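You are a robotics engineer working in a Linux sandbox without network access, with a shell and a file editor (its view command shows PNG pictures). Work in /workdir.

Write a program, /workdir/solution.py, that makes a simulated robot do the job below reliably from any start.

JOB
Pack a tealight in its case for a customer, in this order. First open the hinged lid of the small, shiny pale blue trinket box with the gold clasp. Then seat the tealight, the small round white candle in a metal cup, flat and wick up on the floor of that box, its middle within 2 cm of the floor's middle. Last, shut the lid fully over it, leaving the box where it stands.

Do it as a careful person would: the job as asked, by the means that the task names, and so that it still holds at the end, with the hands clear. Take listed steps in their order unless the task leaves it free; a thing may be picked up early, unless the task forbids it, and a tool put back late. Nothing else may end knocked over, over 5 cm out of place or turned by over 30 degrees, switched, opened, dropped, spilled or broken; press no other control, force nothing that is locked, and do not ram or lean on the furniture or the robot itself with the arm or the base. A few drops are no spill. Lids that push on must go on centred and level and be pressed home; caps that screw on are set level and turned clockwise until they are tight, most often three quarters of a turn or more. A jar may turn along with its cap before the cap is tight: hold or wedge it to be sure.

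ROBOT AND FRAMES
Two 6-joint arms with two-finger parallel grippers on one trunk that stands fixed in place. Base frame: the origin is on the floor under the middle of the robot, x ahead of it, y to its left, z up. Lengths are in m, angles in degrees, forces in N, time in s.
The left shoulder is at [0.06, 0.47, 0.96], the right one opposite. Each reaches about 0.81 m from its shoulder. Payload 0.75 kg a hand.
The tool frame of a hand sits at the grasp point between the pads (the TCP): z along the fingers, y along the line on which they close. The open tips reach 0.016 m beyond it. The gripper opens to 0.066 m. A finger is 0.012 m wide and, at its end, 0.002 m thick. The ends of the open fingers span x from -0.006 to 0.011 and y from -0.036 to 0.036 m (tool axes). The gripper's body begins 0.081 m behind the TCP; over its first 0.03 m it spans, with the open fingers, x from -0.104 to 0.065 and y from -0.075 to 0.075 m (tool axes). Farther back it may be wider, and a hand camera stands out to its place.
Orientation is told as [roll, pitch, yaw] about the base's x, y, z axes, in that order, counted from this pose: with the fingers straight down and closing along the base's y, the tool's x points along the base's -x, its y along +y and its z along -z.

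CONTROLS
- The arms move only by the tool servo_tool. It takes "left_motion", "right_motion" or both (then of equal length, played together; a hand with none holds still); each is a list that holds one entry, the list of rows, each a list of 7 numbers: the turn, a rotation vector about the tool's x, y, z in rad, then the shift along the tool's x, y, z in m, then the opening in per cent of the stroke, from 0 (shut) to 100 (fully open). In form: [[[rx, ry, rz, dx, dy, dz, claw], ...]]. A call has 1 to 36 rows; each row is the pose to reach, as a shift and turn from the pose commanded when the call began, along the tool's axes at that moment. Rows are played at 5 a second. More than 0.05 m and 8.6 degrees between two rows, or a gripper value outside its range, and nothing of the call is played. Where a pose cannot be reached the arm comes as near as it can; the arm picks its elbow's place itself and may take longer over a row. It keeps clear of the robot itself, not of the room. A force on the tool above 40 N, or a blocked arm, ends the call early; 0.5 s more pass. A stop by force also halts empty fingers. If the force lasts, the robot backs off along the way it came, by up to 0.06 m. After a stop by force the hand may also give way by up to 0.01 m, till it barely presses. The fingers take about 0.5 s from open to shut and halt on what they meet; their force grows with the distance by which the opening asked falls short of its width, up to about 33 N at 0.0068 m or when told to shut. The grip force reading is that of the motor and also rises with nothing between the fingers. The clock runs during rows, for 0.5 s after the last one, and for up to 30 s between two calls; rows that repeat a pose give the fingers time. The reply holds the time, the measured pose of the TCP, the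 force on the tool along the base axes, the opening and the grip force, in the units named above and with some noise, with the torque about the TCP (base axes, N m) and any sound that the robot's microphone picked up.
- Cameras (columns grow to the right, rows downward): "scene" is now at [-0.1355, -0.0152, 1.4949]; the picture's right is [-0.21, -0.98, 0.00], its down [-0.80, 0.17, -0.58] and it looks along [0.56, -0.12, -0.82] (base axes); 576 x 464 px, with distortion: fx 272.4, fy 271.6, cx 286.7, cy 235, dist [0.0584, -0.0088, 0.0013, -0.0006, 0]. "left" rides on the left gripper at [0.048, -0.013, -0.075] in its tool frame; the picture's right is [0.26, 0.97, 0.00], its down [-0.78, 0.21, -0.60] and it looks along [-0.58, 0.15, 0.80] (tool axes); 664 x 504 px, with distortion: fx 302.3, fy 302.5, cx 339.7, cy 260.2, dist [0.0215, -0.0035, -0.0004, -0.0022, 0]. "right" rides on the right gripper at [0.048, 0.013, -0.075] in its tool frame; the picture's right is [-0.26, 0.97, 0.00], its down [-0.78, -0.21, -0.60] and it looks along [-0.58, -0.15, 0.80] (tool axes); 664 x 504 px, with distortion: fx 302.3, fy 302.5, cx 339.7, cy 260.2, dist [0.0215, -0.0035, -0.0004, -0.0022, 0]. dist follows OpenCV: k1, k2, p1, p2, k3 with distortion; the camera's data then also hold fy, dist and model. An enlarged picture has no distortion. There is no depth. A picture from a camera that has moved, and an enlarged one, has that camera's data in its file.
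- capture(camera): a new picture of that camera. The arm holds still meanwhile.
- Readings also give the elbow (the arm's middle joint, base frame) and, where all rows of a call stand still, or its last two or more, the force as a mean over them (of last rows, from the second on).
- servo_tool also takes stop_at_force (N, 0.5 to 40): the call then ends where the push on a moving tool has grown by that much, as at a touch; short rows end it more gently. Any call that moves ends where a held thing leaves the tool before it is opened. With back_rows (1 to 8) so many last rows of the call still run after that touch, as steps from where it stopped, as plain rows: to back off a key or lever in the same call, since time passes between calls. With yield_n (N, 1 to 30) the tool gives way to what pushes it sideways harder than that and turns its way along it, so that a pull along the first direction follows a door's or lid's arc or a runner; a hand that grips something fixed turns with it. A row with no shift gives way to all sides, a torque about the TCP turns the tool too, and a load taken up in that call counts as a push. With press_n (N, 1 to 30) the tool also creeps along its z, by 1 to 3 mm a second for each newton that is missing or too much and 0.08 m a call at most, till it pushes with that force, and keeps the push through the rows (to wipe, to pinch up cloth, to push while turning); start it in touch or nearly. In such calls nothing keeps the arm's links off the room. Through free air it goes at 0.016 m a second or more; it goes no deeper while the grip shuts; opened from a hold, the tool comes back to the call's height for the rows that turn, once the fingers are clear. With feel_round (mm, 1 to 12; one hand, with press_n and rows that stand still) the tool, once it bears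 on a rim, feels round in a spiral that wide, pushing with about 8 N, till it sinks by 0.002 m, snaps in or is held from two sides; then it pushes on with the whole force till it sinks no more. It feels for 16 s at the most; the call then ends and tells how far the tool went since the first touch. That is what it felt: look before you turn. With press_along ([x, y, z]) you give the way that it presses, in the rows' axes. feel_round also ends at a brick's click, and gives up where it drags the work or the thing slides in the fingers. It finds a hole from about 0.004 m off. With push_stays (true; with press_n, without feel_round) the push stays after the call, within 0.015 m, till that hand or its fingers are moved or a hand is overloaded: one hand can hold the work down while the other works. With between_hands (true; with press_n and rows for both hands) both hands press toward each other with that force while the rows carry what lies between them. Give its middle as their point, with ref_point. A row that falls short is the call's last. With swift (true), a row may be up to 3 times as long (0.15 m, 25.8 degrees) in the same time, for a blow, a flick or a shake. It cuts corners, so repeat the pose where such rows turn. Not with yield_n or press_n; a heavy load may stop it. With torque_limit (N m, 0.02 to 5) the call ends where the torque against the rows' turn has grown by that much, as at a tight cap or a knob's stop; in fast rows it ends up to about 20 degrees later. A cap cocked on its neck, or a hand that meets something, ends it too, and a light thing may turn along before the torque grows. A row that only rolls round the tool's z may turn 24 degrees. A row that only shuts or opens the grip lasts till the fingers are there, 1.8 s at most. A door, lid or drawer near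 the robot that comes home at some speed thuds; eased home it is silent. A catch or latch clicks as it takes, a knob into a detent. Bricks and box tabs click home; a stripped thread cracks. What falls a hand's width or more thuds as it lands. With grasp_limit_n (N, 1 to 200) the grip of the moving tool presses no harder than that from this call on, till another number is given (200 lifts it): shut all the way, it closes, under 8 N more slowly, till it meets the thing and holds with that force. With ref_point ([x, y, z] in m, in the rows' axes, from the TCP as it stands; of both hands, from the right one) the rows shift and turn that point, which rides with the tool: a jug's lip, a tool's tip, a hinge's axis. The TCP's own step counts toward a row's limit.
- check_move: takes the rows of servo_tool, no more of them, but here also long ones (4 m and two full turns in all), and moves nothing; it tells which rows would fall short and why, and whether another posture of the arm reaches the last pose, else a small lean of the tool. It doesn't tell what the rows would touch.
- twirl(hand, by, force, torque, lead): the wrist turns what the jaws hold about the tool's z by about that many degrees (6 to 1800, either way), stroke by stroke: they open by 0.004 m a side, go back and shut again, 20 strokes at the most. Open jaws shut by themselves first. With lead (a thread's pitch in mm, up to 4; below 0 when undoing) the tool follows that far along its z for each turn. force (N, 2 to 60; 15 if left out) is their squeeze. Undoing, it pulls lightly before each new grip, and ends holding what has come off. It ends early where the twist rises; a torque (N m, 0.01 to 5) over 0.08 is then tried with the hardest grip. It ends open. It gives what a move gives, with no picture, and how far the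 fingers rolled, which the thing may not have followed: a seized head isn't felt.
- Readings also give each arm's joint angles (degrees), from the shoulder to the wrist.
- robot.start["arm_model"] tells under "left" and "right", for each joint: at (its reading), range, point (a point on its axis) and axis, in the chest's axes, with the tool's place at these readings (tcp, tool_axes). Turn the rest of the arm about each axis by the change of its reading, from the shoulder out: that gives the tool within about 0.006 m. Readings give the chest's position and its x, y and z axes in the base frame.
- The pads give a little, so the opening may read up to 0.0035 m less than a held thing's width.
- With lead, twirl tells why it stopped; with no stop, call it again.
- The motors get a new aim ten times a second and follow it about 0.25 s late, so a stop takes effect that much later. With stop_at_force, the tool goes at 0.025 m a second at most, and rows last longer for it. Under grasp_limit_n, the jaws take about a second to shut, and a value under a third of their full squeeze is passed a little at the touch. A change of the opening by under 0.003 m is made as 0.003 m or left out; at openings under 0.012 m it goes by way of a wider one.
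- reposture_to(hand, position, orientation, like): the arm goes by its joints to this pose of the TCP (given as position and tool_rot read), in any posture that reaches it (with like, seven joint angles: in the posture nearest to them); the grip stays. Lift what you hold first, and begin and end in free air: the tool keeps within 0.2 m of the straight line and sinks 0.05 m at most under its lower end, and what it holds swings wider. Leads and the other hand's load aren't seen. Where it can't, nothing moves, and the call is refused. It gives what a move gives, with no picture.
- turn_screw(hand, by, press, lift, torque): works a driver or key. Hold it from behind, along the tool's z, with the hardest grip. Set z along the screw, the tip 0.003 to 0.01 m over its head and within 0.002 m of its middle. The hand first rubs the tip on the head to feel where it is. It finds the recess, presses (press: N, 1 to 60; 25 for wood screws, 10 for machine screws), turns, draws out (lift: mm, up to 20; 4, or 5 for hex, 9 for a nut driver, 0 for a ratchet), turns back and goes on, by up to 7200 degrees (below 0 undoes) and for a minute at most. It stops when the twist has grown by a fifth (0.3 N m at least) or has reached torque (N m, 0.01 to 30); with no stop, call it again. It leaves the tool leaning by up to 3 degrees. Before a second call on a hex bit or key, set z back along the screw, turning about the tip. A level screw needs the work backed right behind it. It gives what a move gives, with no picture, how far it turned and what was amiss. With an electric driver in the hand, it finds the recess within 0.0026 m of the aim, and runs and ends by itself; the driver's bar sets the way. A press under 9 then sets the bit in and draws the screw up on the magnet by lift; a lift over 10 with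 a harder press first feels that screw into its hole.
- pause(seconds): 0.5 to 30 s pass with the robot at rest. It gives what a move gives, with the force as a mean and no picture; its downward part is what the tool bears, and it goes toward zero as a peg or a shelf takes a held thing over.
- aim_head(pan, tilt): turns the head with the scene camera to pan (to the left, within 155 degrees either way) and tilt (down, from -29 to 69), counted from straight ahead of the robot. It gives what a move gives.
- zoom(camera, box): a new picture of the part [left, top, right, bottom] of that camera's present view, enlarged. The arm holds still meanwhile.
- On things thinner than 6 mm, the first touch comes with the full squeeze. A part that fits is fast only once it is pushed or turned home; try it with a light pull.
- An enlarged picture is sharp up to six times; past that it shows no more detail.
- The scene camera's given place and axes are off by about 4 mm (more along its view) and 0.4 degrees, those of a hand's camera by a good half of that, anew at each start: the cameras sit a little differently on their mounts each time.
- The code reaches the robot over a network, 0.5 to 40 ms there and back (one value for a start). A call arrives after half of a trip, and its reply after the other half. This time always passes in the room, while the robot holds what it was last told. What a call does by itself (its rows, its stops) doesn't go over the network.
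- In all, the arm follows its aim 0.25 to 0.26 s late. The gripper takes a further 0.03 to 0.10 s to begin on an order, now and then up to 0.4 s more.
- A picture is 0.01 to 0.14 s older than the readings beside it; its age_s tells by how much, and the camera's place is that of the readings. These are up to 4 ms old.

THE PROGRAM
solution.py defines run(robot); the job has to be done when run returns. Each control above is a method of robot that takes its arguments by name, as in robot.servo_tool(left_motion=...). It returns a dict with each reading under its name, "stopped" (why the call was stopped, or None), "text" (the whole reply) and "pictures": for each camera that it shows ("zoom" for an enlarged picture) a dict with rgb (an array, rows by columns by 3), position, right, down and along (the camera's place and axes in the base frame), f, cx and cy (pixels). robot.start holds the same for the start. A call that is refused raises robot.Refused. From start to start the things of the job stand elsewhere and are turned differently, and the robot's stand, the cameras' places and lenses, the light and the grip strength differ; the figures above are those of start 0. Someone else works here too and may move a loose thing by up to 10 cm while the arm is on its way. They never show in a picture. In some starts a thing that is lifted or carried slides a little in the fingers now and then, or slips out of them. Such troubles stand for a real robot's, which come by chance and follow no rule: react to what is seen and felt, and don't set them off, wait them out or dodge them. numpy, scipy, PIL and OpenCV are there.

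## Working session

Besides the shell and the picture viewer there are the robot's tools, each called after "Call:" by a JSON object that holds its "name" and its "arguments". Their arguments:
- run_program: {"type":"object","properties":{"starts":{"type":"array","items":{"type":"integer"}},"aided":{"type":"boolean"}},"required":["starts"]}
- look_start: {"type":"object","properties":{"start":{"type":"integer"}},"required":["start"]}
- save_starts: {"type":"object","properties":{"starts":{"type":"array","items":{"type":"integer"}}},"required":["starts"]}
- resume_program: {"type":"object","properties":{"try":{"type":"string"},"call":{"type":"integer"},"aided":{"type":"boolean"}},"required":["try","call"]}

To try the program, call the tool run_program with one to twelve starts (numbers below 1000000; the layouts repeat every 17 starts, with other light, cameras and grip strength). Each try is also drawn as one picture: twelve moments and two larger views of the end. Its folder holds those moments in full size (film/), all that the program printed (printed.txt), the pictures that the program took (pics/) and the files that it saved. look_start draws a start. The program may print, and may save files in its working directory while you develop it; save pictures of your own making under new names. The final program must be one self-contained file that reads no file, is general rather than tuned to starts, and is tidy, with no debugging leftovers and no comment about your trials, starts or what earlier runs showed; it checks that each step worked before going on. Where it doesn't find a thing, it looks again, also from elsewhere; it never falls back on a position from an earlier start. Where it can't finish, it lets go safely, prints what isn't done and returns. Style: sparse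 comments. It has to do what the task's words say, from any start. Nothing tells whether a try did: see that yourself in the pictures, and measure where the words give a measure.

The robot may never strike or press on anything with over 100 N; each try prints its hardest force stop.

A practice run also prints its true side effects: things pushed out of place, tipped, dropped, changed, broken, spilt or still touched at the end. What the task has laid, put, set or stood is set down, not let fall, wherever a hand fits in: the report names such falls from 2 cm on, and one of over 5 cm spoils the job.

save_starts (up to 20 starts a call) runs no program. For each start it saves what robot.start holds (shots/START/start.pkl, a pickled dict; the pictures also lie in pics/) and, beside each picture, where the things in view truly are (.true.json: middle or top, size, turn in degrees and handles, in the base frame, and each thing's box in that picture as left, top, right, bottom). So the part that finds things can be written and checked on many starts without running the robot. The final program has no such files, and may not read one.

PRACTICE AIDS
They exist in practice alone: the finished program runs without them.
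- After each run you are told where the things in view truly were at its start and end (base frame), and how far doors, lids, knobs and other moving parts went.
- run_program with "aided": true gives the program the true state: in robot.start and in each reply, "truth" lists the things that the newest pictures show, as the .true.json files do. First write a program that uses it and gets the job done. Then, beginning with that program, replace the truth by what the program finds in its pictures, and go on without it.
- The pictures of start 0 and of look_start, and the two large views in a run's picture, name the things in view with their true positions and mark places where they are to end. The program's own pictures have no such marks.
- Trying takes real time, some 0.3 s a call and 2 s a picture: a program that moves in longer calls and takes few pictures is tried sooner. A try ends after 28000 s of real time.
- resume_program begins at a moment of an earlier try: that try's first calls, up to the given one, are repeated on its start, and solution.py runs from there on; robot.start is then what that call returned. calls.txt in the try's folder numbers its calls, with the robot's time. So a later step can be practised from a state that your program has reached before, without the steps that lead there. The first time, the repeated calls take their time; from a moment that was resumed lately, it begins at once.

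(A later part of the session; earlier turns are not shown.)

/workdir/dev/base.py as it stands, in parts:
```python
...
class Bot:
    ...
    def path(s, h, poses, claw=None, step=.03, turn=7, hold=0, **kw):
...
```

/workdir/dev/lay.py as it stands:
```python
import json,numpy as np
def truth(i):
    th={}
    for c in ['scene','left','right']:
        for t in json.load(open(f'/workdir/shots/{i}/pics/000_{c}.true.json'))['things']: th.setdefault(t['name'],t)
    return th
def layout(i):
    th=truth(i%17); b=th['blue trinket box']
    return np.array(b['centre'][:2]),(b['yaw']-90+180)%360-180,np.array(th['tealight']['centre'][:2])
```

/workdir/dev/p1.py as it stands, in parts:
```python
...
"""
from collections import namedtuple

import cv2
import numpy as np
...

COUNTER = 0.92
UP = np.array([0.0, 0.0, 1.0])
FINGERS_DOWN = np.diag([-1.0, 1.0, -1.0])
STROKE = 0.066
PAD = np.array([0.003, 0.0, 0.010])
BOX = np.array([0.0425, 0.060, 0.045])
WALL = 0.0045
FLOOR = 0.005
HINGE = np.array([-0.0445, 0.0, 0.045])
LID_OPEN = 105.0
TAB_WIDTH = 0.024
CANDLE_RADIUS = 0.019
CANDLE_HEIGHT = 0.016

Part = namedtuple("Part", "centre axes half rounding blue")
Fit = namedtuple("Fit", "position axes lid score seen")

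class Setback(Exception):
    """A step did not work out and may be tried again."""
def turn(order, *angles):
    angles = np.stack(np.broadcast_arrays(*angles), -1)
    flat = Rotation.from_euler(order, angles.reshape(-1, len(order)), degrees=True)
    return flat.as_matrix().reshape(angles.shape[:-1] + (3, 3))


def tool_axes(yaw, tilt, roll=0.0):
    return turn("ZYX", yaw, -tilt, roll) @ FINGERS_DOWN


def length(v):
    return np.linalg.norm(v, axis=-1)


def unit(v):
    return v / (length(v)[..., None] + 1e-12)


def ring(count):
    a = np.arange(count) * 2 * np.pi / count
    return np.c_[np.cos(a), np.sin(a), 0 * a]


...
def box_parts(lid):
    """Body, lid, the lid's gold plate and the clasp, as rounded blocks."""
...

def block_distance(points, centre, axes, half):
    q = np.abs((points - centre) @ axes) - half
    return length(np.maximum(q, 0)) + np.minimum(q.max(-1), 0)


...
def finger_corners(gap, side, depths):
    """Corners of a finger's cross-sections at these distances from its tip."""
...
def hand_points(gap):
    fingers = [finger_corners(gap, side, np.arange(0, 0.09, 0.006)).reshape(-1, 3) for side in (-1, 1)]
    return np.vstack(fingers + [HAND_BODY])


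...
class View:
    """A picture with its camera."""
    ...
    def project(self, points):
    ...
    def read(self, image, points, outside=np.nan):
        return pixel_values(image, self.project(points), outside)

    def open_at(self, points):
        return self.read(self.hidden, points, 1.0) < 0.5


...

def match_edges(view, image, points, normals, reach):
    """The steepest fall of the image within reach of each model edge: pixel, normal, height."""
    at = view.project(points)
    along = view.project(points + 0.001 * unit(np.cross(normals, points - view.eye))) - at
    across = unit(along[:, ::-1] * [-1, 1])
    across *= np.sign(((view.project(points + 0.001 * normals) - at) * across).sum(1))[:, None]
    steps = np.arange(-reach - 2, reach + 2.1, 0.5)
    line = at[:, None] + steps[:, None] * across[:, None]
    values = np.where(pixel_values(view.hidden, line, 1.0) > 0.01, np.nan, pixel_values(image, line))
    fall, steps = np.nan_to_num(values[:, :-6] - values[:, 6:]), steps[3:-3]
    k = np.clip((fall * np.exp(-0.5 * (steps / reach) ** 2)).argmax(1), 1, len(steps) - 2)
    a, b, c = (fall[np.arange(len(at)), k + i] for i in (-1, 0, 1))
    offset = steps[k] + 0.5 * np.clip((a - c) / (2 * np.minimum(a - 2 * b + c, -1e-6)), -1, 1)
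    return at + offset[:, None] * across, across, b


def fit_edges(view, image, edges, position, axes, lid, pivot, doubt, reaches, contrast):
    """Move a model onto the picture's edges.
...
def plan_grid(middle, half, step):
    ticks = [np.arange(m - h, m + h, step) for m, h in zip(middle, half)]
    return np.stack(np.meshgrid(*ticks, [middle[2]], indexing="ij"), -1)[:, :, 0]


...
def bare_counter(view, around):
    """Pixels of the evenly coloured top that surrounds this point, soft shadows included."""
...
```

View /workdir/runs/006_start15/film.png

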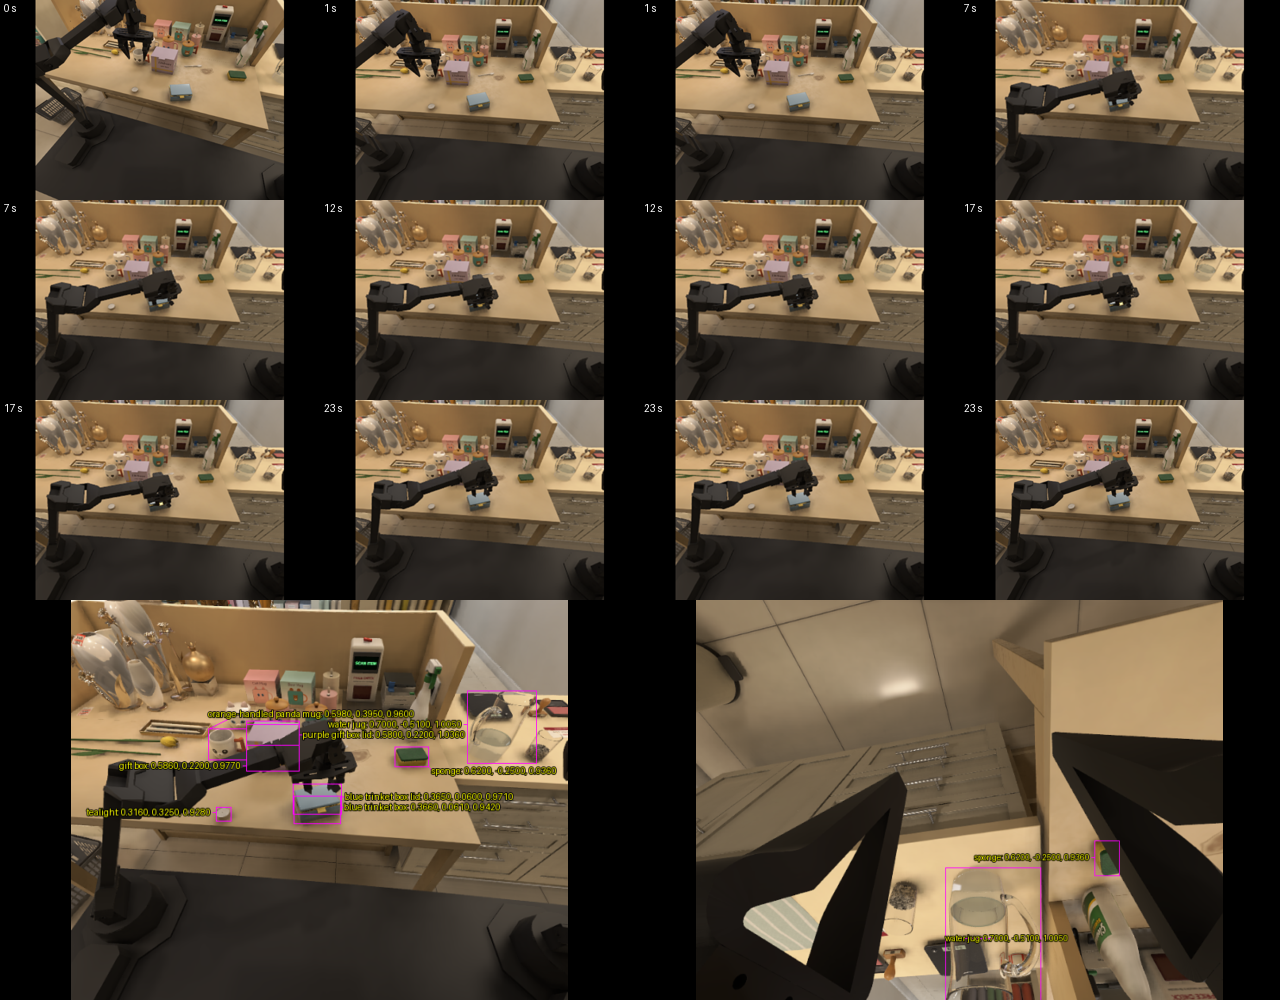

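View /tmp/m.png

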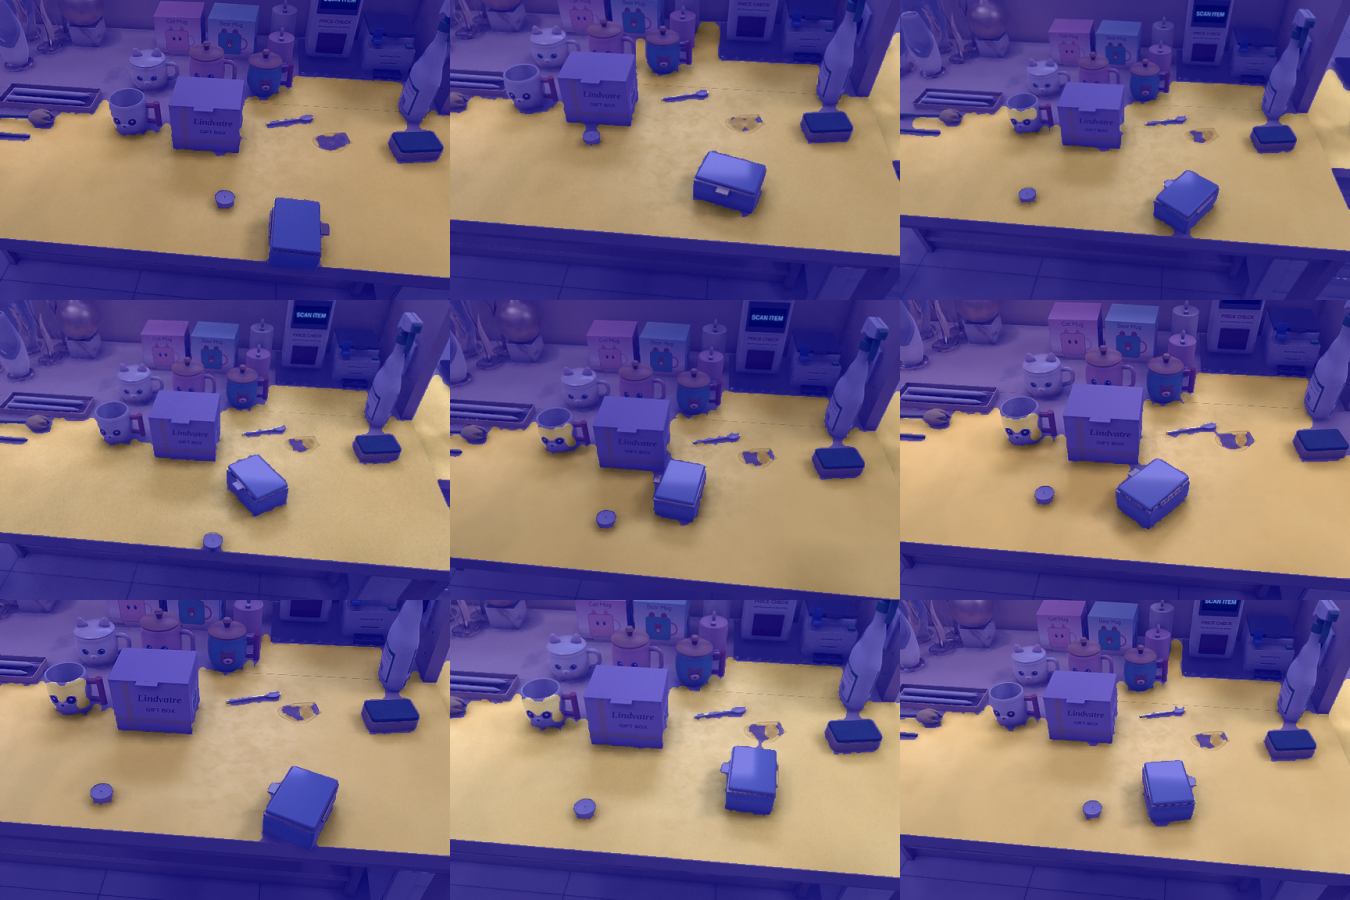

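```bash
cd /workdir; python3 - <<'E'
import pickle,numpy as np
s=pickle.load(open('shots/0/start.pkl','rb'))
print(s.keys())
for h in('left','right'):
    print(h,[ (j.get('at'),j.get('range')) for j in s['arm_model'][h]['joints']] if 'joints' in s['arm_model'][h] else s['arm_model'][h])
for i in range(17):
    s=pickle.load(open(f'shots/{i}/start.pkl','rb')); print(i,s['left_position'],s['left_tool_rot'],s['right_position'],s['right_tool_rot'])
L=pickle.load(open('runs/006_start15/log.pkl','rb'))
for e in L:
    if e[0]=='capture': print(e[3].keys(), e[3]['pictures'][e[2]['camera']].keys()); break
for e in L:
    if e[0]=='reposture_to': print(e[2]); print(e[3]['text']); break
E
```

```text
dict_keys(['stopped', 'text', 'time_s', 'left_position', 'left_tool_rot', 'left_force', 'left_moment', 'left_finger_gap', 'left_finger_force', 'left_joint angles', 'left_elbow', 'right_position', 'right_tool_rot', 'right_force', 'right_moment', 'right_finger_gap', 'right_finger_force', 'right_joint angles', 'right_elbow', 'chest position', 'chest axes', 'head pan, tilt', 'pictures', 'arm_model'])
left {'at': [-0.15, -18.85, 0.0, 89.09, 0.14, 110.14, -0.26], 'range': [[-175.0, 175.0], [-104.0, 70.0], [0.0, 0.0], [2.0, 178.0], [-175.0, 175.0], [-105.0, 126.0], [-175.0, 175.0]], 'point': [[0.06, 0.47, -0.0481], [0.06, 0.47, 0.0], [0.06, 0.47, 0.0], [0.0194, 0.4699, 0.3032], [0.2076, 0.4704, 0.3708], [0.3018, 0.4706, 0.4046], [0.3011, 0.4704, 0.2999]], 'axis': [[0.0, 0.0, -1.0], [-0.0026, 1.0, 0.0], [0.0, 0.0, 0.0], [-0.0026, 1.0, 0.0], [-0.9411, -0.0024, -0.3381], [-0.0017, 1.0, -0.0023], [0.0066, 0.0023, 1.0]], 'slides': [False, False, False, False, False, False, False], 'tcp': [0.3005, 0.4702, 0.2049], 'tool_axes': [[-1.0, 0.002, 0.0058], [0.002, 1.0, -0.0024], [-0.0058, -0.0023, -1.0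]]}
right {'at': [59.5, 11.68, 0.0, 53.61, 0.04, 115.43, 59.39], 'range': [[-175.0, 175.0], [-104.0, 70.0], [0.0, 0.0], [2.0, 178.0], [-175.0, 175.0], [-105.0, 126.0], [-175.0, 175.0]], 'point': [[0.06, -0.47, -0.048], [0.06, -0.47, 0.0], [0.06, -0.47, 0.0], [0.1204, -0.3674, 0.2817], [0.2126, -0.2109, 0.3654], [0.2587, -0.1326, 0.4072], [0.258, -0.1337, 0.3024]], 'axis': [[0.0, 0.0, 1.0], [-0.8617, 0.5075, 0.0], [0.0, 0.0, 0.0], [-0.8617, 0.5075, 0.0], [0.461, 0.7827, 0.4181], [-0.8618, 0.5072, 0.0006], [-0.0069, -0.0104, -0.9999]], 'slides': [False, False, False, False, False, False, False], 'tcp': [0.2574, -0.1347, 0.2074], 'tool_axes': [[-1.0, -0.0015, 0.0061], [-0.0015, 0.9999, -0.0104], [-0.0061, -0.0104, -0.9999]]}
0 [0.3007, 0.47, 1.1649] [-0.1, 0.3, -0.1] [0.2574, -0.1347, 1.1674] [-0.6, 0.3, 0.1]
1 [0.2576, 0.1345, 1.1678] [0.6, 0.3, 0.0] [0.3005, -0.4697, 1.1588] [0.0, 0.3, 0.2]
2 [0.2769, 0.0888, 1.1671] [0.7, 0.3, -0.1] [0.2704, -0.1055, 1.1679] [-0.5, 0.3, 0.0]
3 [0.2547, 0.1393, 1.1679] [0.5, 0.4, -0.1] [0.2703, -0.1048, 1.1674] [-0.5, 0.4, 0.2]
4 [0.2859, 0.2092, 1.1677] [0.5, 0.4, 0.0] [0.3002, -0.4704, 1.1588] [-0.1, 0.3, 0.1]
5 [0.2561, 0.1362, 1.1683] [0.5, 0.3, -0.1] [0.3006, -0.4702, 1.1585] [-0.1, 0.3, 0.1]
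6 [0.2699, 0.1078, 1.1674] [0.6, 0.3, -0.1] [0.2746, -0.0944, 1.1676] [-0.6, 0.4, 0.1]
7 [0.2676, 0.1123, 1.1675] [0.6, 0.3, 0.0] [0.2712, -0.104, 1.1673] [-0.6, 0.2, 0.1]
8 [0.3092, 0.2824, 1.1684] [0.4, 0.4, 0.0] [0.3008, -0.4696, 1.1578] [0.1, 0.4, -0.1]
9 [0.2595, 0.1299, 1.168] [0.4, 0.3, -0.1] [0.268, -0.1118, 1.1671] [-0.6, 0.3, 0.0]
10 [0.2655, 0.1181, 1.1674] [0.6, 0.3, 0.0] [0.2662, -0.1149, 1.1677] [-0.5, 0.3, 0.0]
11 [0.2945, 0.197, 1.1678] [0.5, 0.4, -0.1] [0.3004, -0.4705, 1.1581] [-0.1, 0.4, -0.2]
12 [0.3006, 0.4706, 1.1639] [0.0, 0.4, 0.0] [0.2581, -0.132, 1.1681] [-0.5, 0.4, 0.0]
13 [0.2658, 0.1178, 1.1674] [0.6, 0.3, 0.0] [0.258, -0.1324, 1.1682] [-0.5, 0.3, 0.1]
14 [0.2681, 0.1108, 1.1671] [0.6, 0.4, -0.1] [0.2796, -0.083, 1.1665] [0.7, -0.4, 0.0]
15 [0.3128, 0.2782, 1.1689] [0.1, 0.5, -0.1] [0.3003, -0.4698, 1.1583] [0.1, 0.4, -0.2]
16 [0.2699, 0.108, 1.1672] [0.6, 0.3, 0.0] [0.308, -0.1748, 1.1681] [-0.4, 0.3, 0.1]
dict_keys(['stopped', 'text', 'taken', 'truth', 'pictures']) dict_keys(['position', 'right', 'down', 'along', 'f', 'cx', 'cy', 'fy', 'dist', 'model', 'age_s', 'rgb'])
{'hand': 'left', 'position': [0.3, 0.3, 1.15], 'orientation': [3.1805546814635168e-15, -10.000000000000002, -40.00000000000001]}
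time_s: 2.5
left_position: [0.3029, 0.298, 1.1433]
left_tool_rot: [-0.1, -8.3, -39.7]
left_force: [8.6, -6.8, 9.1]
left_moment: [0.28, 0.22, 0.07]
left_finger_gap: 0.066
left_finger_force: 0.0
left_joint angles: [34.8, -15.2, 0.0, 90.6, 0.8, 96.4, -4.8]
left_elbow: [0.0421, 0.482, 1.265]
right_position: [0.3002, -0.4699, 1.1583]
right_tool_rot: [0.2, 0.4, -0.2]
right_force: [-0.7, 0.9, -1.2]
right_moment: [-0.07, -0.32, -0.05]
right_finger_gap: 0.066
right_finger_force: 0.1
right_joint angles: [-0.1, -19.3, 0.0, 90.7, 0.2, 109.0, 0.2]
right_elbow: [0.0169, -0.4701, 1.2629]
chest position: [-0.0002, -0.0, 0.9599]
chest axes: [[1.0, 0.0, 0.0], [0.0, 1.0, 0.0], [0.0, 0.0, 1.0]]
head pan, tilt: [5.1, 48.0]
```

```bash
cd /workdir/dev; sed -i 's/^PAD = .*/PAD = np.array([0.003, 0.0, 0.009])/' p1.py
cat > p2.py <<'E'


# ---------------------------------------------------------------- arms

def rotate(axes, vectors):
    return (axes @ np.asarray(vectors)[..., None])[..., 0]


def transposed(axes):
    return np.swapaxes(axes, -1, -2)


def placed(points, position, axes):
    """The points of one frame at each of several poses."""
    return position[..., None, :] + points @ transposed(axes)


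def angle_between(a, b):
    return np.degrees(np.arccos(np.clip((unit(a) * unit(b)).sum(-1), -1, 1)))


class Arm:
    """One arm, with what has been learnt of its joints' slack and of where its hand truly is."""

    UPPER, FORE, HAND = 0.3059, 0.300, 0.1997
    SLACK = np.array([[0.15, 2.2, 0.5, 0.3, 0.3, 0.4], [-0.2, 0.2, -0.45, -0.35, -0.45, -0.4]])

    def __init__(self, robot, name):
        self.robot, self.name = robot, name
        self.side = 1 if name == "left" else -1
        self.shoulder = np.array([0.06, 0.47 * self.side, 0.96])
        self.slack = self.SLACK.copy()
        self.shift, self.twist = np.zeros(3), np.eye(3)
        self.sighted = False
        self.opening = STROKE
        self.retreat = []
        self.note(robot.start)
        self.aim = self.joints.copy()
        self.home = self.inverse(self.shoulder + [0.24, 0, 0.21], FINGERS_DOWN)[0]
        self.lens = View(robot.start["pictures"][name])
        position, axes = self.pose()
        self.lens.eye, self.lens.axes = (self.lens.eye - position) @ axes, axes.T @ self.lens.axes
        self.align_lens()

    def note(self, reply):
        q = reply[self.name + "_joint angles"]
        self.joints = np.array([-self.side * q[0], q[1] + 11.23, q[3] - 11.23,
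                                -self.side * q[4], q[5], -self.side * q[6]])
        self.gap = reply[self.name + "_finger_gap"]

    def links(self, joints):
        """Elbow, wrist and the tool's axes as the motors read them."""
        q = np.moveaxis(joints, -1, 0)
        upper, fore = turn("ZY", q[0], q[1]), turn("ZY", q[0], q[1] + q[2])
        elbow = self.shoulder + self.UPPER * upper[..., 2]
        return elbow, elbow + self.FORE * fore[..., 2], fore @ turn("ZYZ", *q[3:])

    def read_pose(self, joints):
        _, wrist, axes = self.links(joints)
        return wrist + self.HAND * axes[..., 2], axes

    def pose(self, joints=None):
        position, axes = self.read_pose(self.joints if joints is None else joints)
        return position + self.shift, axes @ self.twist

    def correct(self, position, axes):
        """Learn that the hand is truly at this pose."""
        read_position, read_axes = self.read_pose(self.joints)
        self.shift, self.twist = position - read_position, read_axes.T @ axes

    def inverse(self, position, axes):
        """Joint angles for a true pose, and how far the wrist then is from the shoulder."""
        axes = axes @ self.twist.T
        wrist = position - self.shift - self.HAND * axes[..., 2] - self.shoulder
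        stretch = length(wrist)
        bend = np.arccos(np.clip((stretch ** 2 - self.UPPER ** 2 - self.FORE ** 2)
                                 / (2 * self.UPPER * self.FORE), -1, 0.99))
        lean = np.arccos(wrist[..., 2] / stretch) - np.arctan2(self.FORE * np.sin(bend),
                                                               self.UPPER + self.FORE * np.cos(bend))
        pan = np.arctan2(wrist[..., 1], wrist[..., 0])
        rest = transposed(turn("ZY", np.degrees(pan), np.degrees(lean + bend))) @ axes
        joints = [pan, lean, bend, np.arctan2(rest[..., 1, 2], rest[..., 0, 2]),
                  np.arccos(np.clip(rest[..., 2, 2], -1, 1)), np.arctan2(rest[..., 2, 1], -rest[..., 2, 0])]
        return np.degrees(np.stack(joints, -1)), stretch

    def subdivided(self, way, step, degrees):
        position, axes = self.read_pose(way)
        turns = np.degrees(Rotation.from_matrix(transposed(axes[:-1]) @ axes[1:]).magnitude())
        turns = np.maximum(turns, np.abs(np.diff(way, axis=0)).max(1))
        counts = np.ceil(np.maximum(length(np.diff(position, axis=0)) / step, turns / degrees) + 1e-9)
        return np.vstack([np.linspace(a, b, int(n) + 1)[1:] for a, b, n in zip(way, way[1:], counts)])

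    def play(self, aims, **options):
        for first in range(0, len(aims), 36):
            part = aims[first:first + 36]
            (origin, frame), (position, axes) = self.read_pose(self.aim), self.read_pose(part)
            rows = np.c_[Rotation.from_matrix(frame.T @ axes).as_rotvec(), (position - origin) @ frame,
                         np.full(len(part), min(100, 100 * self.opening / STROKE))]
            reply = self.robot.servo_tool(**{self.name + "_motion": [rows.tolist()]}, **options)
            self.note(reply)
            self.aim = part[-1]
            if reply["stopped"]:
                self.aim = self.joints - self.slack.mean(0)
                raise Setback(f"the {self.name} arm was stopped: {reply['stopped']}")

    def follow(self, way, step=0.025):
        """Go through these joint angles, aiming beyond them by each joint's slack."""
        aims, last = [self.aim], self.joints
        heading = np.full(6, -1)
        for goal in self.subdivided(np.vstack([self.joints, way]), step, 7):
            moves = np.abs(goal - last) > 0.06
            heading = np.where(moves, goal > last, heading)
            aims.append(np.where(moves, goal - self.slack[heading, range(6)], aims[-1]))
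            last = np.where(moves, goal, last)
        self.play(self.subdivided(np.array(aims + aims[-1:]), 0.045, 8))
        return heading

    def settle(self, way, step=0.025, tolerance=0.001):
        """Follow the way and correct its end till the readings agree."""
        goal = way[-1]
        for _ in range(4):
            heading = self.follow(way, step)
            for j in np.flatnonzero(heading >= 0):
                usual = self.SLACK[heading[j], j]
                self.slack[heading[j], j] = np.clip(self.joints[j] - self.aim[j], usual - 0.9, usual + 0.9)
            way, miss = [goal], length(self.pose()[0] - self.pose(goal)[0])
            if miss < tolerance:
                return
        if miss > tolerance + 0.005:
            raise Setback(f"the {self.name} hand did not get where it was sent")

    def line(self, position, axes):
        """Joint angles along the straight way to a pose."""
        origin, frame = self.pose()
        share = np.linspace(0, 1, int(length(position - origin) / 0.012) + 2)[1:, None]
        turns = Rotation.from_rotvec(share * Rotation.from_matrix(frame.T @ axes).as_rotvec())
        return self.inverse(origin + share * (position - origin), frame @ turns.as_matrix())[0]

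    def open_to(self, gap):
        self.opening = gap
        self.play(np.tile(self.aim, (3, 1)))

    def grip(self, force, width):
        self.opening = 0.0
        self.play(np.tile(self.aim, (4, 1)), grasp_limit_n=force)
        if not self.holds(width):
            raise Setback(f"the {self.name} hand did not get a good hold")

    def holds(self, width):
        return -0.005 < self.gap - width < 0.003

    def reposture(self, joints):
        position, axes = self.read_pose(joints)
        angles = Rotation.from_matrix(axes @ FINGERS_DOWN).as_euler("xyz", degrees=True)
        self.note(self.robot.reposture_to(hand=self.name, position=position.tolist(), orientation=angles.tolist()))
        self.aim = joints

    def align_lens(self):
        """Find where the camera sits on its mount from the outline of the open fingers."""
        points, normals = [], []
        for side in (-1, 1):
            front, back = finger_corners(self.gap, side, np.arange(0.003, 0.04, 0.003))[:2]
            tip = np.linspace(*finger_corners(self.gap, side, [0.0])[1:3, 0], 9)
            for edge, normal in ((front, (1, 0.3 * side, 0)), (back, (-1, -0.5 * side, 0)), (tip, (0, -side, 0.5))):
                points.append(edge)
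                normals.append(np.tile(unit(np.array(normal)), (len(edge), 1)))
        points, normals = np.vstack(points), np.vstack(normals)
        edges = points, normals, np.ones(len(points)), np.zeros(len(points))
        fit = fit_edges(self.lens, self.lens.darkness, lambda *_: edges, np.zeros(3), np.eye(3), 0, np.zeros(3),
                        [0.003] * 3 + [0] * 4, (25, 15, 8, 5, 4), 0.5)
        if fit.score > 0.3:
            self.lens.eye = self.lens.eye - fit.position

    def mask_lens(self, gap, load=None):
        """Mark what the fingers and their load hide from the hand's camera."""
        shapes = [finger_corners(gap, side, np.arange(0, 0.08, 0.006)).reshape(-1, 3) for side in (-1, 1)]
        self.lens.hidden = outline_mask(self.lens, shapes + ([] if load is None else [load]), 6)

    def look(self, load=None):
        view = View(self.robot.capture(camera=self.name)["pictures"][self.name])
        position, axes = self.pose()
        self.mask_lens(self.gap, load)
        view.eye, view.axes, view.hidden = position + axes @ self.lens.eye, axes @ self.lens.axes, self.lens.hidden
        return view
E
cat > p3.py <<'E'


# ---------------------------------------------------------------- planning

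def over(value, limit, scale):
    return (np.maximum(value - limit, 0) / scale) ** 2


def search(cost, starts, spread, rounds=9):
    """Minimise a cost that takes many candidates at once."""
    random = np.random.default_rng(0)
    pool = np.array(starts, float)
    costs = np.concatenate([cost(pool[k:k + 100]) for k in range(0, len(pool), 100)])
    for k in range(rounds):
        best = np.argsort(costs)[:5]
        trial = pool[random.choice(best, 50)] + random.normal(size=(50, len(spread))) * spread * 0.75 ** k
        pool, costs = np.vstack([pool[best], trial]), np.r_[costs[best], cost(trial)]
    return pool[costs.argmin()], costs.min()


def candle_points(top, axes):
    rim = ring(12) * CANDLE_RADIUS
    return placed(np.vstack([rim, rim - UP * CANDLE_HEIGHT]), top, axes)


def box_corners(box):
    signs = np.array(list(product((-1, 1), repeat=3)))
    return [placed(placed(signs * part.half, part.centre, part.axes), box.position, box.axes)
            for part in box_parts(box.lid)]


class Clutter:
    """Distances to whatever else stands on the counter, judged from its outline in an overview."""

    CELL, TALLEST = 0.01, 0.125

    def __init__(self, view, box, shapes):
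        plan = plan_grid(WORK_MIDDLE, WORK_HALF, self.CELL)
        self.origin = plan[0, 0]
        levels = np.arange(0, 0.25, self.CELL)
        cells = plan[:, :, None] + levels[:, None] * UP
        bare = bare_counter(view, box.position).astype(np.float32)
        known = outline_mask(view, shapes, 8)
        self.bare = view.read(bare, plan, 0) > 0.5
        covered = view.read(np.maximum(bare, known), cells, 1) < 0.5
        footing = ndimage.binary_opening(covered[..., 0] & (np.cumsum(self.bare, 0) > 1), np.ones((3, 3)))
        solid = np.logical_and.accumulate(covered, 2) & footing[..., None] & (levels < self.TALLEST)
        self.distances = ndimage.distance_transform_edt(~solid, self.CELL) - self.CELL / 2

    def distance(self, points):
        index = np.moveaxis((points - self.origin) / self.CELL, -1, 0)
        return ndimage.map_coordinates(self.distances, index, order=1, mode="nearest")

    def free_spots(self, margin):
        spots = np.argwhere(ndimage.distance_transform_edt(self.bare, self.CELL) > margin)
        return self.origin + np.c_[spots * self.CELL, np.zeros(len(spots))]


class Planner:
    """Chooses hand poses that are within reach and clear of everything."""

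    def __init__(self):
        self.box = self.clutter = None

    def box_distance(self, points, lid):
        local = (points - self.box.position) @ self.box.axes
        body, top, plate, tab = box_parts(0)
        outside = block_distance(local, body.centre, body.half)
        hollow = block_distance(local, UP * BOX[2], BOX - [WALL, WALL, -1])
        on_lid = (local - HINGE) @ turn("Y", -np.asarray(lid, float)) + HINGE
        cover = np.minimum(block_distance(on_lid, top.centre, top.half), block_distance(on_lid, plate.centre, plate.half))
        return np.minimum(np.maximum(outside, -hollow), cover), block_distance(on_lid, tab.centre, tab.half)

    def room(self, arm, joints, gap, load=None, lid=None):
        """The least clearance of hand, load and forearm. With lid given, the clasp may be touched."""
        position, axes = arm.pose(joints)
        shape = hand_points(gap)
        elbow, wrist, _ = arm.links(joints)
        groups = [(placed(shape, position, axes), 0.06 * (0.016 - shape[:, 2])),
                  (np.moveaxis(np.linspace(elbow, wrist, 10), 0, -2), 0.035)]
        if load is not None:
            groups.append((placed(load, position, axes), 0))
        rooms = []
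        for points, padding in groups:
            box, tab = self.box_distance(points, self.box.lid if lid is None else lid)
            others = np.minimum(self.clutter.distance(points), points[..., 2] - COUNTER + 0.008)
            rooms.append((np.minimum(others, box if lid is not None else np.minimum(box, tab)) - padding).min(-1))
        return np.min(rooms, 0)

    def penalty(self, arm, position, axes, gap, wanted, **scene):
        """What speaks against each series of poses; the last axis runs along the series."""
        joints, stretch = arm.inverse(position, axes)
        lean, bend, roll = joints[..., 1], joints[..., 4], joints[..., 5]
        strain = (over(stretch, 0.565, 0.012) + over(stretch, 0.596, 0.0007) + over(lean, 73, 1)
                  + over(bend, 116, 1) + over(-bend, -15, 1) + over(np.abs(roll), 162, 1.2)
                  + over(np.abs(joints[..., 3]), 80, 5)).max(-1) + over(np.ptp(roll, axis=-1), 120, 1)
        hopeful = strain < strain.min() + 150
        crowding = np.full(len(strain), 100.0)
        room = self.room(arm, joints[hopeful], gap, **scene)
        crowding[hopeful] = (over(-room, -wanted, 0.002) + over(-room, -0.3 * wanted, 0.0005)).max(-1)
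        return strain + crowding

    def route(self, arm, goal, wanted, load=None):
        """Joint angles from here to the goal, raised at the shoulder wherever that is needed."""
        way = np.linspace(arm.joints, goal, 21)
        lifts = np.arange(0, 36, 1.5)
        raised = way[:, None] - lifts[:, None] * np.eye(6)[1]
        room = self.room(arm, raised, arm.gap, load)
        share = np.linspace(0, 0.05, len(way))
        wanted = np.minimum(wanted, np.minimum(room[0, 0] + 3 * share, room[-1, 0] + 3 * share[::-1]))
        need = lifts[np.minimum(room - wanted[:, None], -1e-6).argmax(1)]
        way[:, 1] -= ndimage.maximum_filter1d(need, 3)
        return np.vstack([way, goal])

    def swing_poses(self, x, lids):
        """Poses that pinch the clasp's edges: x holds the hand's leans, twists and facing."""
        share = lids / LID_OPEN
        lean = x[:, :3] @ np.array([(1 - share) * (1 - 2 * share), 4 * share * (1 - share), share * (2 * share - 1)])
        twist = x[:, 3:5] @ np.array([1 - share, share])
        axes = self.box.axes @ turn("YXY", -lids, twist, lids + lean) @ turn("Z", x[:, 5:6]) @ FINGERS_DOWN
        swing = self.box.axes @ turn("Y", -lids)
        position = self.box.position + self.box.axes @ HINGE + swing @ (TAB - HINGE) - axes @ PAD
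        return position, axes, position + 0.03 * unit(0.3 * swing[..., 0] - axes[..., 2])

    def swing(self, arm, start=None):
        lids = np.linspace(0, LID_OPEN, 7)

        def cost(x):
            position, axes, before = self.swing_poses(x, lids)
            ends = [0, -1]
            manner = (((x[:, 3:5] / 5) ** 2).sum(1) + ((x[:, 0] - x[:, 2] - 30) / 40) ** 2
                      + ((x[:, 0] - 15) / 25) ** 2 + ((x[:, 0] - 2 * x[:, 1] + x[:, 2]) / 15) ** 2 + 3 * (x[:, 5] == 0))
            wanted = np.r_[np.full(len(lids), 0.003), 0.009, 0.009]
            return manner + self.penalty(arm, np.hstack([position, before[:, ends]]), np.hstack([axes, axes[:, ends]]),
                                         TAB_WIDTH + 0.01, wanted, lid=np.r_[lids, lids[ends]])

        starts = [(a, (a + b) / 2, b, twist, twist, facing) for a in range(-30, 50, 15) for b in range(-50, 70, 22)
                  for twist in (-8, 8) for facing in (0, 180)]
        return search(cost, starts if start is None else [start], np.array([8, 8, 8, 4, 4, 0]))

    @staticmethod
    def grasp_pose(x, foot):
        """Poses round a tealight that stands at foot: x holds yaw, tilt and roll."""
        axes = tool_axes(*x.T[:3])
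        tips = np.vstack([finger_corners(2 * CANDLE_RADIUS, side, [0.0])[:, 0] for side in (-1, 1)]) - PAD
        return foot + UP * (0.004 - (axes[:, 2] @ tips.T).min(1, keepdims=True)) - axes @ PAD, axes

    def lowering(self, arm, position, axes, gap, rise, wanted):
        heights = np.linspace(0, rise, 3)[:, None] * UP
        return self.penalty(arm, position[:, None] + heights, np.repeat(axes[:, None], 3, 1), gap, wanted)

    def grasp(self, arm, foot, tilt=None, start=None):
        """How to take the tealight at foot, if possible with the given tilt."""
        inside = self.in_box(foot)

        def cost(x):
            manner = (x[:, 2] / 4) ** 2 + over(np.abs(x[:, 1]), 35, 4)
            manner += ((x[:, 1] - 15) / 20) ** 2 if tilt is None else ((x[:, 1] - tilt) / 4) ** 2
            return manner + self.lowering(arm, *self.grasp_pose(x, foot), 0.05 if inside else STROKE,
                                          RISE if inside else 0.04, 0.008 if inside else 0.012)

        starts = list(product(range(-180, 180, 15), range(-30, 50, 10), [0]))
        return search(cost, starts if start is None else [start], np.array([10, 6, 3]))

    def release_pose(self, x, foot, load):
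        """Poses that stand the held tealight near foot: x holds yaw, tilt, roll and an offset."""
        foot = foot + np.c_[x[:, 3:5], np.zeros(len(x))]
        if load is None:
            return self.grasp_pose(x, foot)
        axes = tool_axes(*x.T[:3])
        lowest = (axes[:, 2] @ np.vstack([load, hand_points(2 * CANDLE_RADIUS)]).T).min(1, keepdims=True)
        return foot - axes @ load.mean(0) * [1, 1, 0] - UP * lowest, axes

    def release(self, arm, foot, load=None, start=None):
        """How to set the tealight down at foot; without load, for a grasp that is yet to be chosen."""
        def cost(x):
            position, axes = self.release_pose(x, foot, load)
            manner = (length(x[:, 3:5]) / 0.003) ** 2
            if load is None:
                manner += (x[:, 2] / 4) ** 2 + over(np.abs(x[:, 1]), 35, 4) + ((x[:, 1] - 15) / 20) ** 2
            else:
                manner += (angle_between(axes @ (load[0] - load[12]), UP) / 5) ** 2
            return manner + self.lowering(arm, position, axes, RELEASE_GAP, RISE if self.in_box(foot) else 0.04, 0.010)

        starts = list(product(range(-180, 180, 15), range(-30, 50, 10), [0], [0], [0]))
        return search(cost, starts if start is None else [start], np.array([10, 6, 3, 0.002, 0.002]))

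    def in_box(self, point):
        return bool((np.abs((point - self.box.position) @ self.box.axes)[:2] < BOX[:2]).all())

    def viewpoint(self, arm, position, axes, marks, wanted, load=None):
        """A pose close to this one from which the hand's camera sees the marks."""
        arm.mask_lens(arm.gap, load)

        def poses(x):
            return position + x[:, :3], axes @ turn("YX", x[:, 3], x[:, 4])

        def cost(x):
            p, R = poses(x)
            seen = arm.lens.open_at((marks - p[:, None]) @ R).mean(1)
            manner = (length(x[:, :3]) / 0.04) ** 2 + (length(x[:, 3:]) / 7) ** 2 + over(-seen, -0.9, 0.1)
            return manner + self.penalty(arm, p[:, None], R[:, None], arm.gap, wanted, load=load)

        starts = [(x, y, z, lean, 0) for x, y in product((-0.06, 0, 0.06), repeat=2)
                  for z in (0.02, 0.06, 0.1) for lean in (-15, 0, 15)]
        x, _ = search(cost, starts, np.array([0.02, 0.02, 0.02, 6, 4]))
        return arm.inverse(*poses(x[None]))[0][0]
E
python3 - <<'E'
s=open('/workdir/dev/p1.py').read()
s=s.replace("from collections import namedtuple\n","from collections import namedtuple\nfrom itertools import product\n")
s=s.replace("COUNTER = 0.92\n","COUNTER = 0.92\nWORK_MIDDLE, WORK_HALF = np.array([0.47, 0.05, COUNTER]), (0.27, 0.45)\n")
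s=s.replace("TAB_WIDTH = 0.024\n","TAB = np.array([0.0535, 0.0, 0.048])\nTAB_WIDTH = 0.024\n")
s=s.replace("CANDLE_HEIGHT = 0.016\n","CANDLE_HEIGHT = 0.016\nRELEASE_GAP = 0.046\nRISE = 0.058\n")
s=s.replace('''def block_distance(points, centre, axes, half):
    q = np.abs((points - centre) @ axes) - half
''','''def block_distance(points, centre, half):
    q = np.abs(points - centre) - half
''')
s=s.replace('''def match_edges(''','''def outline_mask(view, shapes, margin):
    mask = np.zeros(view.hidden.shape, np.uint8)
    for points in shapes:
        cv2.fillConvexPoly(mask, cv2.convexHull(np.round(view.project(points)).astype(np.int32)), 1)
    disc = cv2.getStructuringElement(cv2.MORPH_ELLIPSE, (2 * margin + 1,) * 2)
    return cv2.dilate(mask, disc).astype(np.float32)


def match_edges(''')
open('/workdir/dev/p1.py','w').write(s)
E
cat > /tmp/pl.py <<'E'
import sys,glob,pickle,time; sys.path.insert(0,'/workdir/dev')
exec(''.join(open(f'/workdir/dev/p{k}.py').read() for k in (1,2,3)))
from lay import *
np.set_printoptions(suppress=True,precision=1,linewidth=200)
class R_: pass
class NoC:
    def distance(s,p): return np.full(p.shape[:-1],1.)
areas={int(r.split('start')[1])%17:r for r in glob.glob('/workdir/runs/007*')}
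for i in map(int,sys.argv[1:]):
    r=R_(); r.start=pickle.load(open(f'/workdir/shots/{i}/start.pkl','rb'))
    arms=[Arm(r,h) for h in('left','right')]
    c,cd,t=layout(i); P=Planner(); P.box=Fit(np.r_[c,.92],turn('Z',cd),0.,1,1); foot=np.r_[t,.92]
    if i in areas:
        v=View([e for e in pickle.load(open(areas[i]+'/log.pkl','rb')) if e[1]=='area'][0][3]['pictures']['zoom'])
        P.clutter=Clutter(v,P.box,box_corners(P.box)+[candle_points(foot+UP*.016,np.eye(3))])
    else: P.clutter=NoC()
    print('layout',i,round(cd),[ (a.lens.eye-[.048,-.013*a.side,-.075])*1e3 for a in arms])
    for a in arms:
        t0=time.time(); P.box=P.box._replace(lid=0.); x,k=P.swing(a); t1=time.time()
        P.box=P.box._replace(lid=105.); y,k2=P.release(a,P.box.position+UP*FLOOR); z,k3=P.grasp(a,foot,y[1])
        y[0]=(y[0]-cd+180)%360-180; y[3:]*=1e3
        print(f'  {a.name[0]} swing {k:7.1f}',x,f'| put {k2:7.1f}',y,f'| take {k3:7.1f}',z,round(t1-t0,1),round(time.time()-t1,1))
E
python3 /tmp/pl.py $(seq 0 16)
```

```text
layout 0 -92 [array([-0.6,  1.3, -2.1]), array([ 0.5,  0.3, -0.3])]
  l swing    61.6 [-29.6 -45.7 -49.4   3.4  -0.6   0. ] | put   256.5 [-112.2  -14.6    3.     0.8    2.3] | take     0.0 [110.3 -14.6  -0.1] 0.6 0.4
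  r swing     1.0 [ 25.4  24.9  24.1   0.1  -0.  180. ] | put     5.0 [ -1.1 -10.1   2.3   0.7   0.9] | take   265.9 [-122.2  -23.4   -1.9] 0.8 0.4
layout 1 163 [array([-0.1,  1.6,  2.3]), array([-0.4,  2. ,  1.7])]
  l swing     3.9 [ 34.4  54.6  72.2   0.1  -0.5 180. ] | put    54.3 [172.1  27.6  -2.8   0.8   1.5] | take     0.0 [-29.4  27.7   0. ] 0.6 0.4
  r swing     3.9 [ 43.   58.9  71.3   0.6   1.  180. ] | put    14.4 [-175.8   21.4    2.9    0.1   -0. ] | take 24253.3 [60.7 80.  -1.6] 0.6 0.2
layout 2 54 [array([ 1.1,  1.8, -3. ]), array([-1.5, -0.1, -0.6])]
  l swing   549.5 [55.1 74.9 64.  -2.7  8.4  0. ] | put   147.3 [-143.2   38.8   -6.9    3.3    2.2] | take     0.5 [-119.9   36.8    0. ] 0.2 0.4
  r swing    19.0 [-13.  -17.3 -20.5   0.3   1.4   0. ] | put   133.5 [-177.1    2.9   -0.9   -4.4   -0.1] | take  3032.1 [72.  75.1 -2. ] 0.5 0.2
layout 3 127 [array([ 2.3,  1.8, -2.7]), array([ 0.4, -1.7,  0.6])]
  l swing     2.5 [ 34.6  43.8  53.7   0.1  -0.3 180. ] | put     9.0 [180.   22.2   0.1   0.4   0.1] | take     0.0 [-128.5   22.2    0.1] 0.6 0.5
  r swing    38.2 [  0.5 -37.9 -69.6 -19.4 -15.8   0. ] | put   171.8 [ 60.4 -32.1   4.7   0.9   3.4] | take     0.0 [-73.1 -32.2   0.1] 0.5 0.4
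layout 4 82 [array([ 0.2,  1.9, -2.4]), array([ 0.5,  0.7, -0.2])]
  l swing     3.7 [  8.3  29.6  48.8  -1.8  -0.6 180. ] | put     7.2 [  2.1 -10.9  -2.   -0.   -0.3] | take     0.0 [-137.7  -10.9    0.1] 0.6 0.5
  r swing   166.2 [-39.3 -44.7 -55.1  -3.7  -5.7 180. ] | put   253.9 [-80.2  36.    2.8   0.1   4. ] | take    22.4 [79.8 45.9 -5.6] 0.5 0.3
layout 5 52 [array([-1.5, -0.1, -2.4]), array([ 0.7, -1.6,  0.2])]
  l swing   357.3 [42.1 54.5 65.8 -1.  10.8  0. ] | put    25.8 [-155.6   22.     5.6    0.6   -7.7] | take     0.0 [-167.3   22.    -0.1] 0.3 0.5
  r swing    56.7 [-28.1 -43.4 -53.4   0.2   0.8   0. ] | put   262.1 [130.1 -22.4   2.4   1.7  -0.5] | take   741.0 [60.7 60.9  2.4] 0.5 0.2
layout 6 68 [array([-0.3,  0.3, -2.6]), array([-3.3, -1.6,  2.5])]
  l swing     4.7 [ 41.9  59.2  76.1   0.5   3.1 180. ] | put    53.7 [-168.3   24.4    7.     2.4    1.3] | take     0.0 [-178.1   24.4   -0. ] 0.6 0.4
  r swing    13.7 [-10.3 -33.5 -57.2  -4.1  -0.2   0. ] | put    16.6 [ 0.9 -5.8 -2.6  1.2  4.3] | take  2145.7 [68.9 73.8 -0.4] 0.5 0.2
layout 7 86 [array([-0.4, -0.1, -1.6]), array([-1.5,  0.4, -1. ])]
  l swing     8.4 [ 43.3  62.2  81.3  -0.4   6.7 180. ] | put   161.4 [-127.9   38.3   -5.7    2.6    2.7] | take     0.3 [-147.8   36.6    0. ] 0.5 0.4
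  r swing    19.3 [-11.  -28.2 -38.1  -8.9  -1.2   0. ] | put    52.6 [19.4 -8.3 -8.9  0.7  4.8] | take   271.3 [65.2 53.7  0.9] 0.5 0.3
layout 8 47 [array([-0.3, -2.3,  0.5]), array([ 1. ,  2.2, -0.8])]
  l swing     1.4 [ 28.8  30.9  32.6  -0.1   1.1 180. ] | put     4.9 [ 0.9 -9.3 -1.1  0.1 -0.8] | take     0.0 [-165.9   -9.5    0.1] 0.5 0.5
  r swing    70.5 [-33.5 -40.9 -44.6   1.8   1.7   0. ] | put   255.7 [-161.4  -27.5    2.1    1.8   -0.4] | take   720.1 [74.2 55.2 -7.2] 0.4 0.2
layout 9 143 [array([-1. ,  0.3, -0.4]), array([ 0.7,  0.1, -1.1])]
  l swing     2.3 [ 33.6  42.7  51.9   0.1  -0.3 180. ] | put     7.7 [-179.8   22.    -0.7    1.5    0.8] | take     0.0 [-117.3   22.1    0. ] 0.5 0.4
  r swing  3897.6 [31.7 68.7 52.  -1.3  5.3  0. ] | put    28.9 [-160.1   22.3    5.     8.8   -0.3] | take  3281.3 [52.1 75.3  6. ] 0.2 0.2
layout 10 99 [array([-0.3,  0.9,  0.3]), array([-1.6, -1. ,  0.2])]
  l swing     2.7 [ 34.9  45.9  57.4   0.3   0.2 180. ] | put    11.8 [-179.4   22.5    0.4   -0.3   -0.6] | take     0.0 [-136.6   22.7    0. ] 0.5 0.4
  r swing    12.9 [ -8.4 -31.8 -55.8  -8.7  -0.2   0. ] | put    24.0 [12.5 -8.7 -6.2 -0.3  2.5] | take   188.0 [63.5 44.2 -1.2] 0.5 0.4
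layout 11 83 [array([-3.8,  0.6,  0.3]), array([-0.7, -1. , -1.5])]
  l swing     1.9 [ 33.6  41.2  46.6  -0.2   0.2 180. ] | put     6.2 [-179.8   22.1   -0.3    0.7   -1.6] | take     0.0 [-134.5   22.    -0.1] 0.6 0.5
  r swing    39.2 [-21.  -29.  -40.8  -6.5   0.    0. ] | put   260.4 [-95.6  22.4  -1.2  -2.2   0.9] | take    44.7 [67.6 44.7 -0. ] 0.5 0.3
layout 12 112 [array([-2. ,  1.9,  0.3]), array([ 0.6, -1.9,  0.1])]
  l swing     2.9 [ 34.   46.3  60.   -0.1   0.2 180. ] | put    16.4 [179.8  24.5  -0.   -1.3  -0.7] | take     0.0 [-184.    24.7   -0. ] 0.6 0.5
  r swing     5.1 [ -1.8 -12.2 -23.2  -4.3  -0.    0. ] | put     5.0 [  2.3 -10.9  -3.2   2.5  -0.5] | take    16.4 [-98.4 -23.3   1.6] 0.7 0.4
layout 13 -78 [array([-5.1,  3.1,  3. ]), array([ 1.8,  1.8, -1.9])]
  l swing    65.5 [-31.6 -41.8 -52.6   2.1   1.7   0. ] | put   261.4 [-14.2  19.1   0.8  -2.8   3. ] | take     0.0 [-112.7   19.2   -0.1] 0.6 0.4
  r swing     2.6 [ 30.7  42.5  55.2  -0.3  -0.8 180. ] | put     8.1 [-179.8   21.7   -1.3   -0.7    0.3] | take   283.3 [20.  41.6 -0.4] 0.7 0.3
layout 14 169 [array([ 0.5, -1. ,  1. ]), array([ 1.6, -3.8, -1.1])]
  l swing     3.0 [ 37.6  48.   60.1  -0.2  -1.  180. ] | put    13.1 [179.1  22.   -0.1   1.2   2.4] | take     0.0 [-99.8  22.   -0.1] 0.6 0.4
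  r swing     3.6 [ 43.7  57.3  69.   -0.1   0.6 180. ] | put    12.8 [-175.2   21.4    3.1   -0.4    0.7] | take   153.8 [58.1 58.8 -4.3] 0.6 0.3
layout 15 -159 [array([-2.1,  1.7,  1.9]), array([ 1.6, -4.4, -2.8])]
  l swing     1.8 [ 30.6  34.9  39.9   0.4  -1.1 180. ] | put     4.9 [ -0.9 -10.6   2.8   2.2  -0.8] | take     0.0 [-88.4 -10.6   0. ] 0.6 0.5
  r swing     3.0 [ 35.5  48.   60.8   0.2   1.  180. ] | put    14.0 [-175.7   21.1    3.1   -1.2   -0.1] | take  4025.5 [69.9 75.3  4. ] 0.6 0.2
layout 16 154 [array([-0.3, -0.1,  0.4]), array([-2.8, -1.8,  2. ])]
  l swing     4.1 [ 44.   59.4  74.1   2.1  -1.6 180. ] | put    84.6 [172.6  30.5  -4.    0.3  -2.5] | take     0.0 [-124.7   30.6    0. ] 0.5 0.4
  r swing     3.2 [ 41.1  51.6  59.5   0.1   1.8 180. ] | put     7.1 [  2.  -11.1  -4.1   2.7   1.9] | take    15.8 [-128.5  -23.    -2.1] 0.6 0.4
```

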